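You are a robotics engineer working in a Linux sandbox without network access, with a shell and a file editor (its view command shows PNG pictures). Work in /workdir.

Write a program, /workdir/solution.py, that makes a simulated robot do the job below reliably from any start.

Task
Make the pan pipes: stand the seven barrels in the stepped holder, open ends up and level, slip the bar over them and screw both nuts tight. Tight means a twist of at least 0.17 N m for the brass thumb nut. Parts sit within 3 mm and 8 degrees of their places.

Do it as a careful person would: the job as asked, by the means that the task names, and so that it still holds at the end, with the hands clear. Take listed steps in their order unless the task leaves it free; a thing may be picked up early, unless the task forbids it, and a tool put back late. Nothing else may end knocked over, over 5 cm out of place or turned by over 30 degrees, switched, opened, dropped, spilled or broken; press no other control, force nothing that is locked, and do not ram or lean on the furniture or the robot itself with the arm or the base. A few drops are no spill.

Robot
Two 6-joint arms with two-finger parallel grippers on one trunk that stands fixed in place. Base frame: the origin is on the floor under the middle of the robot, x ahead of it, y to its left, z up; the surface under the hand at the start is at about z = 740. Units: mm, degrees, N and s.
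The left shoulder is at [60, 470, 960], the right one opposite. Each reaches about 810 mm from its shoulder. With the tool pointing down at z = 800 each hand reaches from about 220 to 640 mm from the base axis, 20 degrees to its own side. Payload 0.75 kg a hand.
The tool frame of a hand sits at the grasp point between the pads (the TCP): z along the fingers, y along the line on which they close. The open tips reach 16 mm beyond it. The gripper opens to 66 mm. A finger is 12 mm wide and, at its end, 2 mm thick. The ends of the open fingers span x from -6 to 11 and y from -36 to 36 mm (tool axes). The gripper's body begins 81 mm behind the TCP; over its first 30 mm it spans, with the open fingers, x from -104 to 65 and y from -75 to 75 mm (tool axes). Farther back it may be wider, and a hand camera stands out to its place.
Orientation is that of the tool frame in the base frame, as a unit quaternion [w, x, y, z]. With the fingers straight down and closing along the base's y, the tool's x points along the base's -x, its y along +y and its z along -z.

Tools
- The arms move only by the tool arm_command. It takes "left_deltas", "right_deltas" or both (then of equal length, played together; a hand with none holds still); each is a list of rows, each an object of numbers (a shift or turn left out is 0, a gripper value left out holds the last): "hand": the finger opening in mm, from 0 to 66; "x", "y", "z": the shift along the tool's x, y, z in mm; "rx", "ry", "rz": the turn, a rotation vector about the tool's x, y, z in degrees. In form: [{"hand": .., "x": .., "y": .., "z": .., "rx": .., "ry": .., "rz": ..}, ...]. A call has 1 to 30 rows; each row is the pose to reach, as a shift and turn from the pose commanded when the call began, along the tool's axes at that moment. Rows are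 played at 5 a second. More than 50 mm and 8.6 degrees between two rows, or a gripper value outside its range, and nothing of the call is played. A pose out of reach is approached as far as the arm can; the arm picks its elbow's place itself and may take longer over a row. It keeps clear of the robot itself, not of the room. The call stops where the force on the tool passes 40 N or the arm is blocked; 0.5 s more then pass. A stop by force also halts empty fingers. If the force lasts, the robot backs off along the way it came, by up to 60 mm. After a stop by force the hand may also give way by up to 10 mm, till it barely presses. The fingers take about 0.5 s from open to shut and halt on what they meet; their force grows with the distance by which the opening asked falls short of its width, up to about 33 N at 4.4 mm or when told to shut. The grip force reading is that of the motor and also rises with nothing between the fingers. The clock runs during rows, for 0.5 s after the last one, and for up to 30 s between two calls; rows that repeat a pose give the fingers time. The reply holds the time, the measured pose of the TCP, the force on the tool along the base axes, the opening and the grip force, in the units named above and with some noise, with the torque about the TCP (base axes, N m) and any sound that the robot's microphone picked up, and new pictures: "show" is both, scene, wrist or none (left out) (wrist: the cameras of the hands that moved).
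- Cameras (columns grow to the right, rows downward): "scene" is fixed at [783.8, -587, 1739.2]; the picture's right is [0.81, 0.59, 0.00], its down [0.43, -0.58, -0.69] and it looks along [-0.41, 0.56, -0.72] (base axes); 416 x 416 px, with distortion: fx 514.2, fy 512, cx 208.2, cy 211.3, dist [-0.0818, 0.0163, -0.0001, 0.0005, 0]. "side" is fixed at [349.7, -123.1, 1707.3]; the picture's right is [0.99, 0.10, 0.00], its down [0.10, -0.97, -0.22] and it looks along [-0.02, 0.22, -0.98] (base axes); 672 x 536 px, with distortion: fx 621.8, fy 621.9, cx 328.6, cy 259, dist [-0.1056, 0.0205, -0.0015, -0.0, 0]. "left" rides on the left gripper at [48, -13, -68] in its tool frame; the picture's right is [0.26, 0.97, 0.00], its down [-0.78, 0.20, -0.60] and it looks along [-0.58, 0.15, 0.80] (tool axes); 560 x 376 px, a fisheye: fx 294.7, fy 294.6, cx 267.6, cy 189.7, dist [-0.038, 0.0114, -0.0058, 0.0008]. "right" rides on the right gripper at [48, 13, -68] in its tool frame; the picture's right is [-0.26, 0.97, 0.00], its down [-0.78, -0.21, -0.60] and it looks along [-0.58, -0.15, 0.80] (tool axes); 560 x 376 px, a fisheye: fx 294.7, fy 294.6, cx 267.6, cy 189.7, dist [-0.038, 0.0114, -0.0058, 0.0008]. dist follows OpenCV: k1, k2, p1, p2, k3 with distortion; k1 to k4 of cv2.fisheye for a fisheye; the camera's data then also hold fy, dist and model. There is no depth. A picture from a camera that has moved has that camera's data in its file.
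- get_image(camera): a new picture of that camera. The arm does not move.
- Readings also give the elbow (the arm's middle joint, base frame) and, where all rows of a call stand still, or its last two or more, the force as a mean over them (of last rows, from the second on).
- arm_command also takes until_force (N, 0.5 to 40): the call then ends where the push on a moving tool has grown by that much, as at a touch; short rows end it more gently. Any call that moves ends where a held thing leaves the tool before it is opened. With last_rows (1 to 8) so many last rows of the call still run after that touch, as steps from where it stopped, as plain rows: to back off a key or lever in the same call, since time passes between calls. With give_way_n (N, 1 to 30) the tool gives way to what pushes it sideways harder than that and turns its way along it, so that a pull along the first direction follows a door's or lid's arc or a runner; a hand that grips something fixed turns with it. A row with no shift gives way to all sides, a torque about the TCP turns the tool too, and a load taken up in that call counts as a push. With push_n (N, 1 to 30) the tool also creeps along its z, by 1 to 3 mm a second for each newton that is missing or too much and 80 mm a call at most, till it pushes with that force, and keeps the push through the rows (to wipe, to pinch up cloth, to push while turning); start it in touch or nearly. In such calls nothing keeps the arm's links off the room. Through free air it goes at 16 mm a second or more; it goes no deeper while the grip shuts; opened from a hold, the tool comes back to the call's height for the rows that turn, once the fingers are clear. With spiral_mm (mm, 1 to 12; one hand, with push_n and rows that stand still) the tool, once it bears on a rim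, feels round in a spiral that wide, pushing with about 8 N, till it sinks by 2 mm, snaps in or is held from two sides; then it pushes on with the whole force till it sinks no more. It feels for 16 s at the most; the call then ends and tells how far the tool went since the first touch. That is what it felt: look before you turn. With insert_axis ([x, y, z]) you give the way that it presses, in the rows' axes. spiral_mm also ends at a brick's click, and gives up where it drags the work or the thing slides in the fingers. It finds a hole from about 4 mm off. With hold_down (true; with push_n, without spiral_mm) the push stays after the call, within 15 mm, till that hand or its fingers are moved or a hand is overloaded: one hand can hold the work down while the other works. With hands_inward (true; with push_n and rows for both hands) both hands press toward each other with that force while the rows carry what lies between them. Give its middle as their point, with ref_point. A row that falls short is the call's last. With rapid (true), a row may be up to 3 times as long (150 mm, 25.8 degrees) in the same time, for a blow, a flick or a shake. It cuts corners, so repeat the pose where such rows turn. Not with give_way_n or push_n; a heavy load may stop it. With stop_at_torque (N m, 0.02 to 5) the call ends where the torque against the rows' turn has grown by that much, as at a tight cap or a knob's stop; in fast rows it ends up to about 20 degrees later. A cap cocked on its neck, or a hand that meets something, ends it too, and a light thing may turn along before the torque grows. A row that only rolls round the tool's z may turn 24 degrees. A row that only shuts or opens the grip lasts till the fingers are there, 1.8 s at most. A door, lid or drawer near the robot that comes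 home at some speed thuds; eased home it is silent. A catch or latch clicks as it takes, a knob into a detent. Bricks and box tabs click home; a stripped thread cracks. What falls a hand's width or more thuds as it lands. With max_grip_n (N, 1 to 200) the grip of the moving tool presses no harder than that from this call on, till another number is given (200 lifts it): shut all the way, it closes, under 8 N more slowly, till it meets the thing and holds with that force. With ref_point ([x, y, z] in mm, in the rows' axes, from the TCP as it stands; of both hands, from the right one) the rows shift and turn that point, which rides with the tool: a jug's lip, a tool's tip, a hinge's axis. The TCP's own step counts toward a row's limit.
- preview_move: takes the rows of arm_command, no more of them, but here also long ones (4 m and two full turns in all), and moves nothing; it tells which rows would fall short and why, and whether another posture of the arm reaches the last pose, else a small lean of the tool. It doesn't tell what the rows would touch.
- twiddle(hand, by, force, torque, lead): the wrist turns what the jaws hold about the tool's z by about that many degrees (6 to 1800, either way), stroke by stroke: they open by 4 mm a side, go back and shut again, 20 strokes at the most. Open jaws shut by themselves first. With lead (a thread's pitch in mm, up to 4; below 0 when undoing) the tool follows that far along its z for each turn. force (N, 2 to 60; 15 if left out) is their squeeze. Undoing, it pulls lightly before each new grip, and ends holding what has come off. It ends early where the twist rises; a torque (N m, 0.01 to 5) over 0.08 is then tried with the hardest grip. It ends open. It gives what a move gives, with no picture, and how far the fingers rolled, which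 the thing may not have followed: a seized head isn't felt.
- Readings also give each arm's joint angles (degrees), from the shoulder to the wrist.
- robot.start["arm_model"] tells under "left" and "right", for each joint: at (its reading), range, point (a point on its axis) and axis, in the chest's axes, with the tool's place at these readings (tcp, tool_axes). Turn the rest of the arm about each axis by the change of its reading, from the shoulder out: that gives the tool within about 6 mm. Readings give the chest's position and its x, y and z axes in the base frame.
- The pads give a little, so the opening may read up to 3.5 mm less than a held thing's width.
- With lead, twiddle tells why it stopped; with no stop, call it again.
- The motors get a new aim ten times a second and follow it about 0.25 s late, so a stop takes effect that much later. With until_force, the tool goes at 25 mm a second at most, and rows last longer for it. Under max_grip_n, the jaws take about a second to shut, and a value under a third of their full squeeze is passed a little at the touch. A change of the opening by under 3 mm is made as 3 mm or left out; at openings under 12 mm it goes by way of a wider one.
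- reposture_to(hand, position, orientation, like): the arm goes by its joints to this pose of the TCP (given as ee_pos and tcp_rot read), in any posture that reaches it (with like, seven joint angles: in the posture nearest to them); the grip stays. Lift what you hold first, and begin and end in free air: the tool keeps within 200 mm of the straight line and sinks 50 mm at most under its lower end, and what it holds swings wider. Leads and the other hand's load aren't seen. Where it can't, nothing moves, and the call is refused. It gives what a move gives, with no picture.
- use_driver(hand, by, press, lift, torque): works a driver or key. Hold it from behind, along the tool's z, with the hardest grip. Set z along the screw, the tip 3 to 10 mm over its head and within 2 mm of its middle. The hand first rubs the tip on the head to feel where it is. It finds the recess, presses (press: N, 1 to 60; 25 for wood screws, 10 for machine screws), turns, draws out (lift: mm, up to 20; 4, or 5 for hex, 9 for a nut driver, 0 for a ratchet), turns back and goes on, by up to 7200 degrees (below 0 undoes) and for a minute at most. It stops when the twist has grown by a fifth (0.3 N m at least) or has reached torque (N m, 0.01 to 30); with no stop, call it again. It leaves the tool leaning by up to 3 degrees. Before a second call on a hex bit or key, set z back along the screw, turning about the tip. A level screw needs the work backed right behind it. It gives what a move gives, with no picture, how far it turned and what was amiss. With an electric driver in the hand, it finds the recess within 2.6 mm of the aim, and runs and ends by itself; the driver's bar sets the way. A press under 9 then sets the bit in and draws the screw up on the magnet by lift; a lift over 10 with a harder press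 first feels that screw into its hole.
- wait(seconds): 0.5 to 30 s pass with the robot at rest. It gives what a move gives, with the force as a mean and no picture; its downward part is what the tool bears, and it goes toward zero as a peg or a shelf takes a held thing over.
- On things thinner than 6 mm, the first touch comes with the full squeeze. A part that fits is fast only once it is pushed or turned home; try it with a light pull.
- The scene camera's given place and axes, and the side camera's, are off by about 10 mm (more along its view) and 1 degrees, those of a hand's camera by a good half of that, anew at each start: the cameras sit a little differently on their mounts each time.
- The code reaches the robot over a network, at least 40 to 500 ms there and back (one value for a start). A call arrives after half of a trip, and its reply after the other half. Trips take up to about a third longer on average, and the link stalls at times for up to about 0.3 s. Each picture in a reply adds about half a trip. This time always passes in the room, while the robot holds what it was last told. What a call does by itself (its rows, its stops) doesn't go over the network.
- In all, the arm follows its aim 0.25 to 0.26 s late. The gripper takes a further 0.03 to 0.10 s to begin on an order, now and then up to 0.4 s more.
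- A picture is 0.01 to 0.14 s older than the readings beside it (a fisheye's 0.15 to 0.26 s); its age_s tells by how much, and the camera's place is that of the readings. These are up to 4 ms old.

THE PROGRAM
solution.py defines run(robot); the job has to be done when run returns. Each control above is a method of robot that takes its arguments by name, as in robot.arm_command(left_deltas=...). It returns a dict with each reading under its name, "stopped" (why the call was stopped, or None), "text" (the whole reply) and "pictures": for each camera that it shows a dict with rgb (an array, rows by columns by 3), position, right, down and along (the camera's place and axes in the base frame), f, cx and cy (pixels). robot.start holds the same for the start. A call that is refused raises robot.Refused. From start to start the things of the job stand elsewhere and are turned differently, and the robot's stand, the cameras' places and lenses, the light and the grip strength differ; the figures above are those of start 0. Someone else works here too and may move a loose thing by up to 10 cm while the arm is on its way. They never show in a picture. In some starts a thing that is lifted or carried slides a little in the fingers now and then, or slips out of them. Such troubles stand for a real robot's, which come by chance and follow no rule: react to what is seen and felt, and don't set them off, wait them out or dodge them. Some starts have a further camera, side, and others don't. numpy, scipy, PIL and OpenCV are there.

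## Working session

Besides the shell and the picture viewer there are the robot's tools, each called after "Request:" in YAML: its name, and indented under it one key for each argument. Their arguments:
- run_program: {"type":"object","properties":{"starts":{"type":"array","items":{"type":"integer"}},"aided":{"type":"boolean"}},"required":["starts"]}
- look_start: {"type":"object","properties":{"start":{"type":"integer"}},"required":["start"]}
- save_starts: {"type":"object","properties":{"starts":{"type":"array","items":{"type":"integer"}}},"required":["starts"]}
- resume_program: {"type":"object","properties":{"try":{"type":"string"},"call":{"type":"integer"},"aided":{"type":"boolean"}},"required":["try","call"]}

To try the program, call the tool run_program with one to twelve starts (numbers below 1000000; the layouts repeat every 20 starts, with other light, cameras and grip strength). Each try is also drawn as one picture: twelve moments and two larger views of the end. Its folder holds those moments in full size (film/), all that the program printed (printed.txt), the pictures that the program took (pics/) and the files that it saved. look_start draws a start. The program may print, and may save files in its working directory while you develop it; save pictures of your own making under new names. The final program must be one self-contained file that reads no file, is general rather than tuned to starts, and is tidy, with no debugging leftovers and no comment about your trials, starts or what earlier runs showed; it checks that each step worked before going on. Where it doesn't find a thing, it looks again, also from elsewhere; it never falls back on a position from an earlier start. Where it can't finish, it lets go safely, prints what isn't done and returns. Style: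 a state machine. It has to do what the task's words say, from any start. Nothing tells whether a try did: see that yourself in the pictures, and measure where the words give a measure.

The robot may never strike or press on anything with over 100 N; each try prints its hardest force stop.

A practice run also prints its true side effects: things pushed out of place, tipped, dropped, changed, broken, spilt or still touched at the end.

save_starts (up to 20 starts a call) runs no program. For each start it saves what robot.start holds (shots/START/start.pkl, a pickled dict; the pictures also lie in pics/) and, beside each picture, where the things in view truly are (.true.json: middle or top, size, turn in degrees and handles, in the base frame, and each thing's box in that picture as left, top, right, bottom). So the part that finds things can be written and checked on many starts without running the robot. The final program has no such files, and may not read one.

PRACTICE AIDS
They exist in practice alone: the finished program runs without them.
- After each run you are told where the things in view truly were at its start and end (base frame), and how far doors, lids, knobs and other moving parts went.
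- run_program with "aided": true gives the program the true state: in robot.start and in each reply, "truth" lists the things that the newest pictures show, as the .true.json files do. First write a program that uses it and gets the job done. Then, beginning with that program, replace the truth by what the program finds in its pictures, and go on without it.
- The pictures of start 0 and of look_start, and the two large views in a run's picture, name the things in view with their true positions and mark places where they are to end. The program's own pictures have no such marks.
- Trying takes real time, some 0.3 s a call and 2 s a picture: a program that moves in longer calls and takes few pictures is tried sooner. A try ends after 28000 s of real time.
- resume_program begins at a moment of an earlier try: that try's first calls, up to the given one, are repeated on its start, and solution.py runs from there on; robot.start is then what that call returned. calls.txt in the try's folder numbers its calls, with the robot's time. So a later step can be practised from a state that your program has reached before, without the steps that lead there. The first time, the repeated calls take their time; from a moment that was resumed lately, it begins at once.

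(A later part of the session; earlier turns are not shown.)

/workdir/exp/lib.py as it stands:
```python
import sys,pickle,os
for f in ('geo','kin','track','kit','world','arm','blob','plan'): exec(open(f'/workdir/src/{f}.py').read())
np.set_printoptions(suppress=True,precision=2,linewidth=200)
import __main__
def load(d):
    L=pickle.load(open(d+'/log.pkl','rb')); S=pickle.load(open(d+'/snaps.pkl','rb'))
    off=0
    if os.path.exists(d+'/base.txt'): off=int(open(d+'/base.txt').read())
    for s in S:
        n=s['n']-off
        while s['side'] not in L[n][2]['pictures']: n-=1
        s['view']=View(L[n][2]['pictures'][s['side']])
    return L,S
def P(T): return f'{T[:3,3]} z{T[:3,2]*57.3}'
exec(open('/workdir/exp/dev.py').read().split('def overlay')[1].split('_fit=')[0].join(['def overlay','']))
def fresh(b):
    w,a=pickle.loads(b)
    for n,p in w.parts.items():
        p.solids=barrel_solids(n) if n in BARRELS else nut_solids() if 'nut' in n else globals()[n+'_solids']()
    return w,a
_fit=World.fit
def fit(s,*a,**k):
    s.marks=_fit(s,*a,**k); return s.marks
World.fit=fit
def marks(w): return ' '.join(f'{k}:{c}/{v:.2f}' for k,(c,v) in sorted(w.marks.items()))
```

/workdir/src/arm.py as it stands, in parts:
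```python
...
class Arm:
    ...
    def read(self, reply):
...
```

View /workdir/v/a.png

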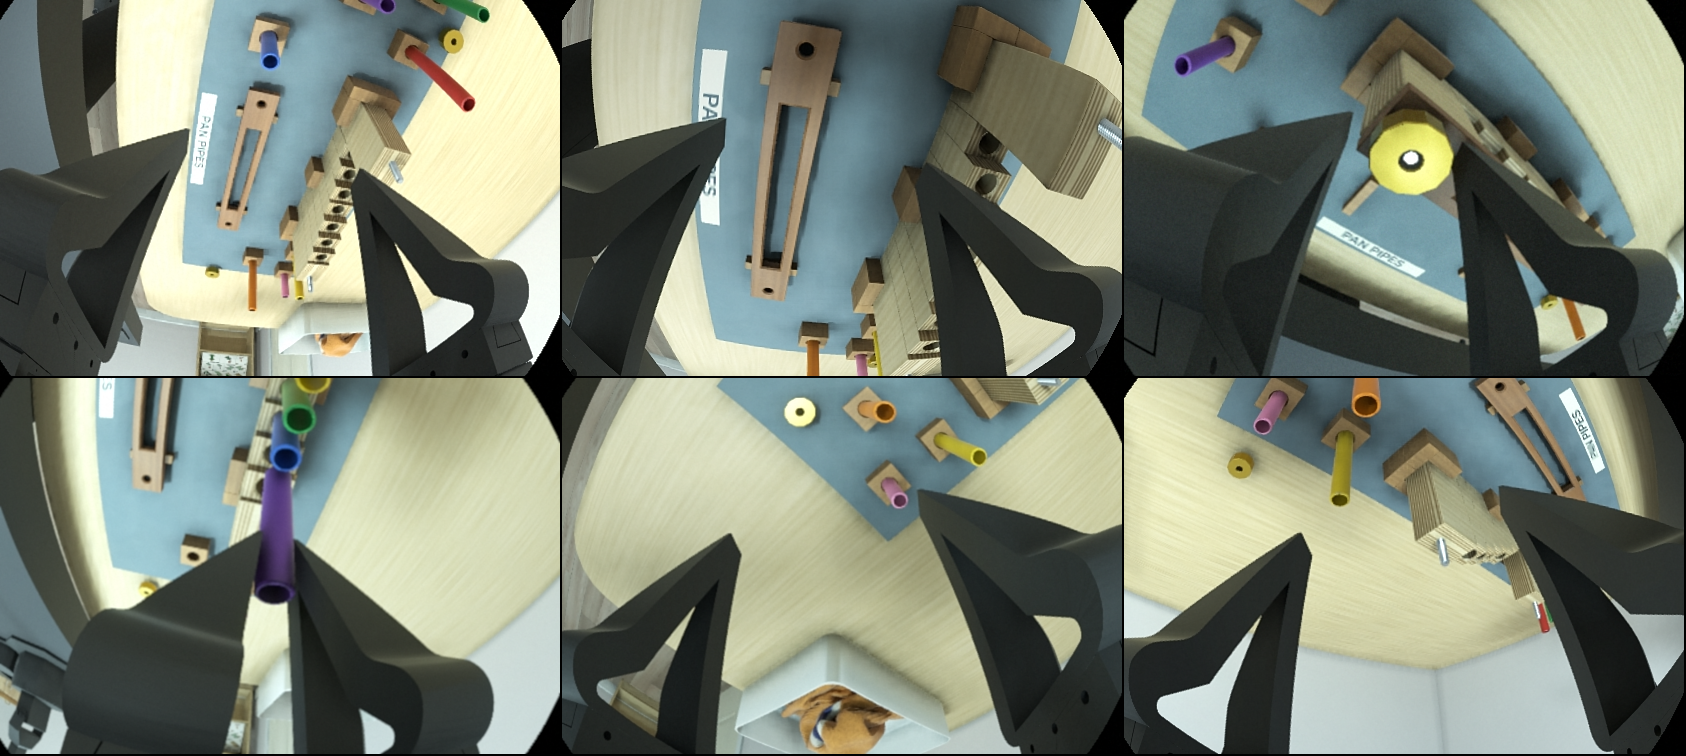

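```bash
cd /workdir; tail -60 runs/017_start5/printed.txt | cut -c1-200; python3 - <<'E'
exec(open('/workdir/exp/lib.py').read())
L=pickle.load(open('runs/019_start3/log.pkl','rb'))
for n,k,o in L:
    if n=='get_image': print(o.keys()); print(o['text'])
print(L[30][2]['text'])
E
```

```text
[-2.43  0.68 -0.35  0.    0.01 -0.01]
  phi 20.0 real 20.0 lag -0.28 [0.05, 0.2, 0.07] [-6.6, 5.2, 0.4] 23.5 [ 45.12  89.1  127.59] [(array([ 46.,  87., 117.]), 0, 33.0)] ]
  phi 40.0 real 40.1 lag -0.06 [-0.06, 0.03, 0.06] [-6.7, 6.3, 0.0] 23.5 [ 46.27  89.11 127.45] [(array([ 46.,  87., 117.]), 1, 13.0)] 
  phi 50.0 real 50.2 lag -0.08 [0.05, 0.06, 0.04] [-3.6, 3.4, -0.1] 23.5 [ 45.87  88.98 127.86] [(array([ 46.,  87., 118.]), 0, 3.0)] 
thr 0.05
  phi 48.5 real 48.2 lag 0.18 [-0.11, 0.06, -0.05] [-5.9, 5.5, -0.8] 23.5 [ 46.05  88.85 127.94] [(array([ 46.,  87., 118.]), 0, 5.0)] 
   !stopped 8 stopped in row 24 (left hand): the torque grew by the amount asked; the commanded pose is now the measured one
  phi 77.5 real 71.0 lag 0.00 [-0.07, 0.12, -0.16] [1.1, -1.1, 0.1] 23.5 [ 46.85  88.79 127.65] [(array([ 46.,  87., 117.]), 1, -17.0)] ow 24 (left hand): the torque grew by the amount asked; the comm
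thr 0.08
  phi 69.5 real 68.9 lag -0.16 [0.05, -0.13, -0.16] [5.8, -3.9, -1.0] 23.5 [ 46.72  88.91 127.53] [(array([ 46.,  87., 117.]), 1, -15.0)] 
   !stopped 10 stopped in row 6 (left hand): the torque grew by the amount asked; the commanded pose is now the measured one
  phi 98.5 real 74.4 lag 0.00 [0.02, 0.13, -0.08] [1.5, -1.4, 0.6] 23.3 [ 45.51  88.93 127.3 ] [(array([ 45.,  87., 117.]), 0, -20.0)] ow 6 (left hand): the torque grew by the amount asked; the comman
thr 0.11
  phi 72.9 real 73.0 lag 0.66 [-0.19, -0.13, -0.09] [-2.6, 4.6, -0.1] 23.3 [ 45.26  88.98 127.35] [(array([ 45.,  88., 117.]), 0, -19.0)] 
   !stopped 12 stopped in row 4 (left hand): the torque grew by the amount asked; the commanded pose is now the measured one
  phi 101.9 real 74.5 lag 0.00 [0.0, 0.19, -0.17] [0.9, -1.3, 1.7] 23.3 [ 45.53  88.89 127.19] [(array([ 45.,  87., 117.]), 0, -20.0)] ow 4 (left hand): the torque grew by the amount asked; the comman
thr 0.14
  phi 73.0 real 72.5 lag -0.05 [0.03, 0.1, -0.16] [5.2, -4.5, -1.4] 23.3 [ 45.3   88.94 127.07] [(array([ 45.,  87., 117.]), 0, -18.0)] 
   !stopped 14 stopped in row 4 (left hand): the torque grew by the amount asked; the commanded pose is now the measured one
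  phi 102.0 real 74.7 lag 0.00 [-0.01, 0.22, -0.2] [2.2, -1.3, -0.3] 23.3 [ 45.72  88.82 127.38] [(array([ 45.,  87., 117.]), 0, -20.0)] ow 4 (left hand): the torque grew by the amount asked; the comm
thr 0.17
  phi 73.2 real 73.0 lag 0.20 [0.11, 0.08, -0.17] [0.2, 0.5, -0.1] 23.3 [ 45.08  88.86 127.37] [(array([ 45.,  87., 117.]), 0, -18.0)] 
   !stopped 16 stopped in row 11 (left hand): the torque grew by the amount asked; the commanded pose is now the measured one
  phi 102.2 real 82.0 lag 0.00 [0.05, 0.17, -0.1] [1.6, -1.4, 1.5] 23.3 [ 46.02  88.61 127.31] [(array([ 45.,  88., 117.]), 0, -26.0)] ow 11 (left hand): the torque grew by the amount asked; the comma
thr 0.2
  phi 80.5 real 80.7 lag 0.51 [-0.1, -0.06, -0.17] [5.9, -5.1, -1.4] 23.3 [ 45.2   88.49 127.15] [(array([ 45.,  88., 117.]), 0, -24.0)] 
   !stopped 18 stopped in row 8 (left hand): the torque grew by the amount asked; the commanded pose is now the measured one
  phi 109.5 real 86.0 lag 0.00 [-0.03, 0.15, -0.13] [0.9, -0.9, -0.1] 23.3 [ 44.27  88.8  128.21] [(array([ 44.,  88., 118.]), 1, -28.0)] ow 8 (left hand): the torque grew by the amount asked; the com
thr 0.23
  phi 84.5 real 84.4 lag 0.26 [0.01, 0.06, -0.17] [-4.7, 5.8, 3.1] 23.3 [ 45.15  88.83 127.49] [(array([ 44.,  88., 117.]), 0, -28.0)] 
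   !stopped 20 stopped in row 8 (left hand): the torque grew by the amount asked; the commanded pose is now the measured one
  phi 113.5 real 90.0 lag 0.00 [-0.07, 0.1, -0.01] [0.6, -0.8, 1.8] 23.3 [ 46.13  88.5  127.2 ] [(array([ 45.,  88., 117.]), 0, -32.0)] ed in row 8 (left hand): the torque grew by the amount asked; th
thr 0.26
  phi 88.5 real 88.4 lag 0.29 [-0.01, 0.09, -0.21] [5.7, -3.3, -0.6] 23.3 [ 45.21  88.4  127.14] [(array([ 45.,  88., 117.]), 0, -31.0)] 
   !stopped 22 stopped in row 7 (left hand): the torque grew by the amount asked; the commanded pose is now the measured one
  phi 117.5 real 92.9 lag 0.00 [0.0, 0.14, -0.12] [1.1, -1.2, 0.6] 23.5 [ 45.01  88.21 127.37] [(array([ 44.,  88., 117.]), 1, -33.0)] ow 7 (left hand): the torque grew by the amount asked; the comman
thr 0.3
  phi 91.4 real 91.1 lag 0.10 [-0.11, -0.05, -0.17] [-1.2, 3.2, -0.5] 23.3 [ 45.09  88.3  127.37] [(array([ 45.,  88., 117.]), 0, -33.0)] 
   !stopped 24 stopped in row 4 (left hand): the torque grew by the amount asked; the commanded pose is now the measured one
  phi 120.4 real 93.4 lag 0.00 [0.02, 0.16, -0.13] [1.4, -1.5, -0.2] 23.5 [ 44.93  88.17 127.66] [(array([ 44.,  87., 118.]), 1, -34.0)] ow 4 (left hand): the torque grew by the amount asked; the comm
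  phi 153.4 real 152.8 lag -1.11 [-0.06, -0.09, 0.25] [-3.9, 4.2, 0.4] 23.5 [ 45.19  88.07 126.96] [(array([ 45.,  88., 117.]), 0, -39.0)] 
  phi 213.4 real 212.8 lag -1.07 [0.02, 0.09, 0.22] [6.2, -5.0, -0.3] 23.5 [ 45.35  88.46 127.05] [(array([ 45.,  88., 117.]), 0, -40.0)] 
  phi 273.4 real 272.5 lag -1.21 [0.04, 0.06, 0.17] [5.6, -5.4, -1.1] 23.5 [ 45.28  88.08 126.71] [(array([ 45.,  88., 117.]), 0, -40.0)] 
[(array([ 45.,  88., 117.]), 0, -40.0)]
dict_keys(['stopped', 'text', 'taken', 'truth', 'pictures'])
taken
time_s: 114.8
left_ee_pos: [393.0, 96.5, 883.6]
left_tcp_rot: [-0.003, 0.935, 0.354, 0.002]
left_force: [0.4, -0.9, 1.6]
left_moment: [0.05, -0.01, 0.01]
left_grip_width: 10.5
left_grip_force: 24.7
left_joint angles: [48.4, 33.7, 0.0, 74.3, -0.3, 72.2, -90.0]
left_elbow: [202.9, 307.8, 1175.9]
right_ee_pos: [356.5, -473.8, 1060.5]
right_tcp_rot: [0.013, 0.026, 1.0, 0.002]
right_force: [0.8, 0.3, 0.3]
right_moment: [0.0, -0.03, -0.03]
right_grip_width: 40.0
right_grip_force: 0.0
right_joint angles: [-0.8, -12.8, 0.0, 103.9, 0.2, 87.5, 2.1]
right_elbow: [51.9, -470.0, 1265.9]
left joints allow a turn about the tool's z of: [80.0, -260.0]
chest position: [0.0, -0.2, 959.9]
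chest axes: [[1.0, 0.0, 0.0], [0.0, 1.0, 0.0], [0.0, 0.0, 1.0]]
```

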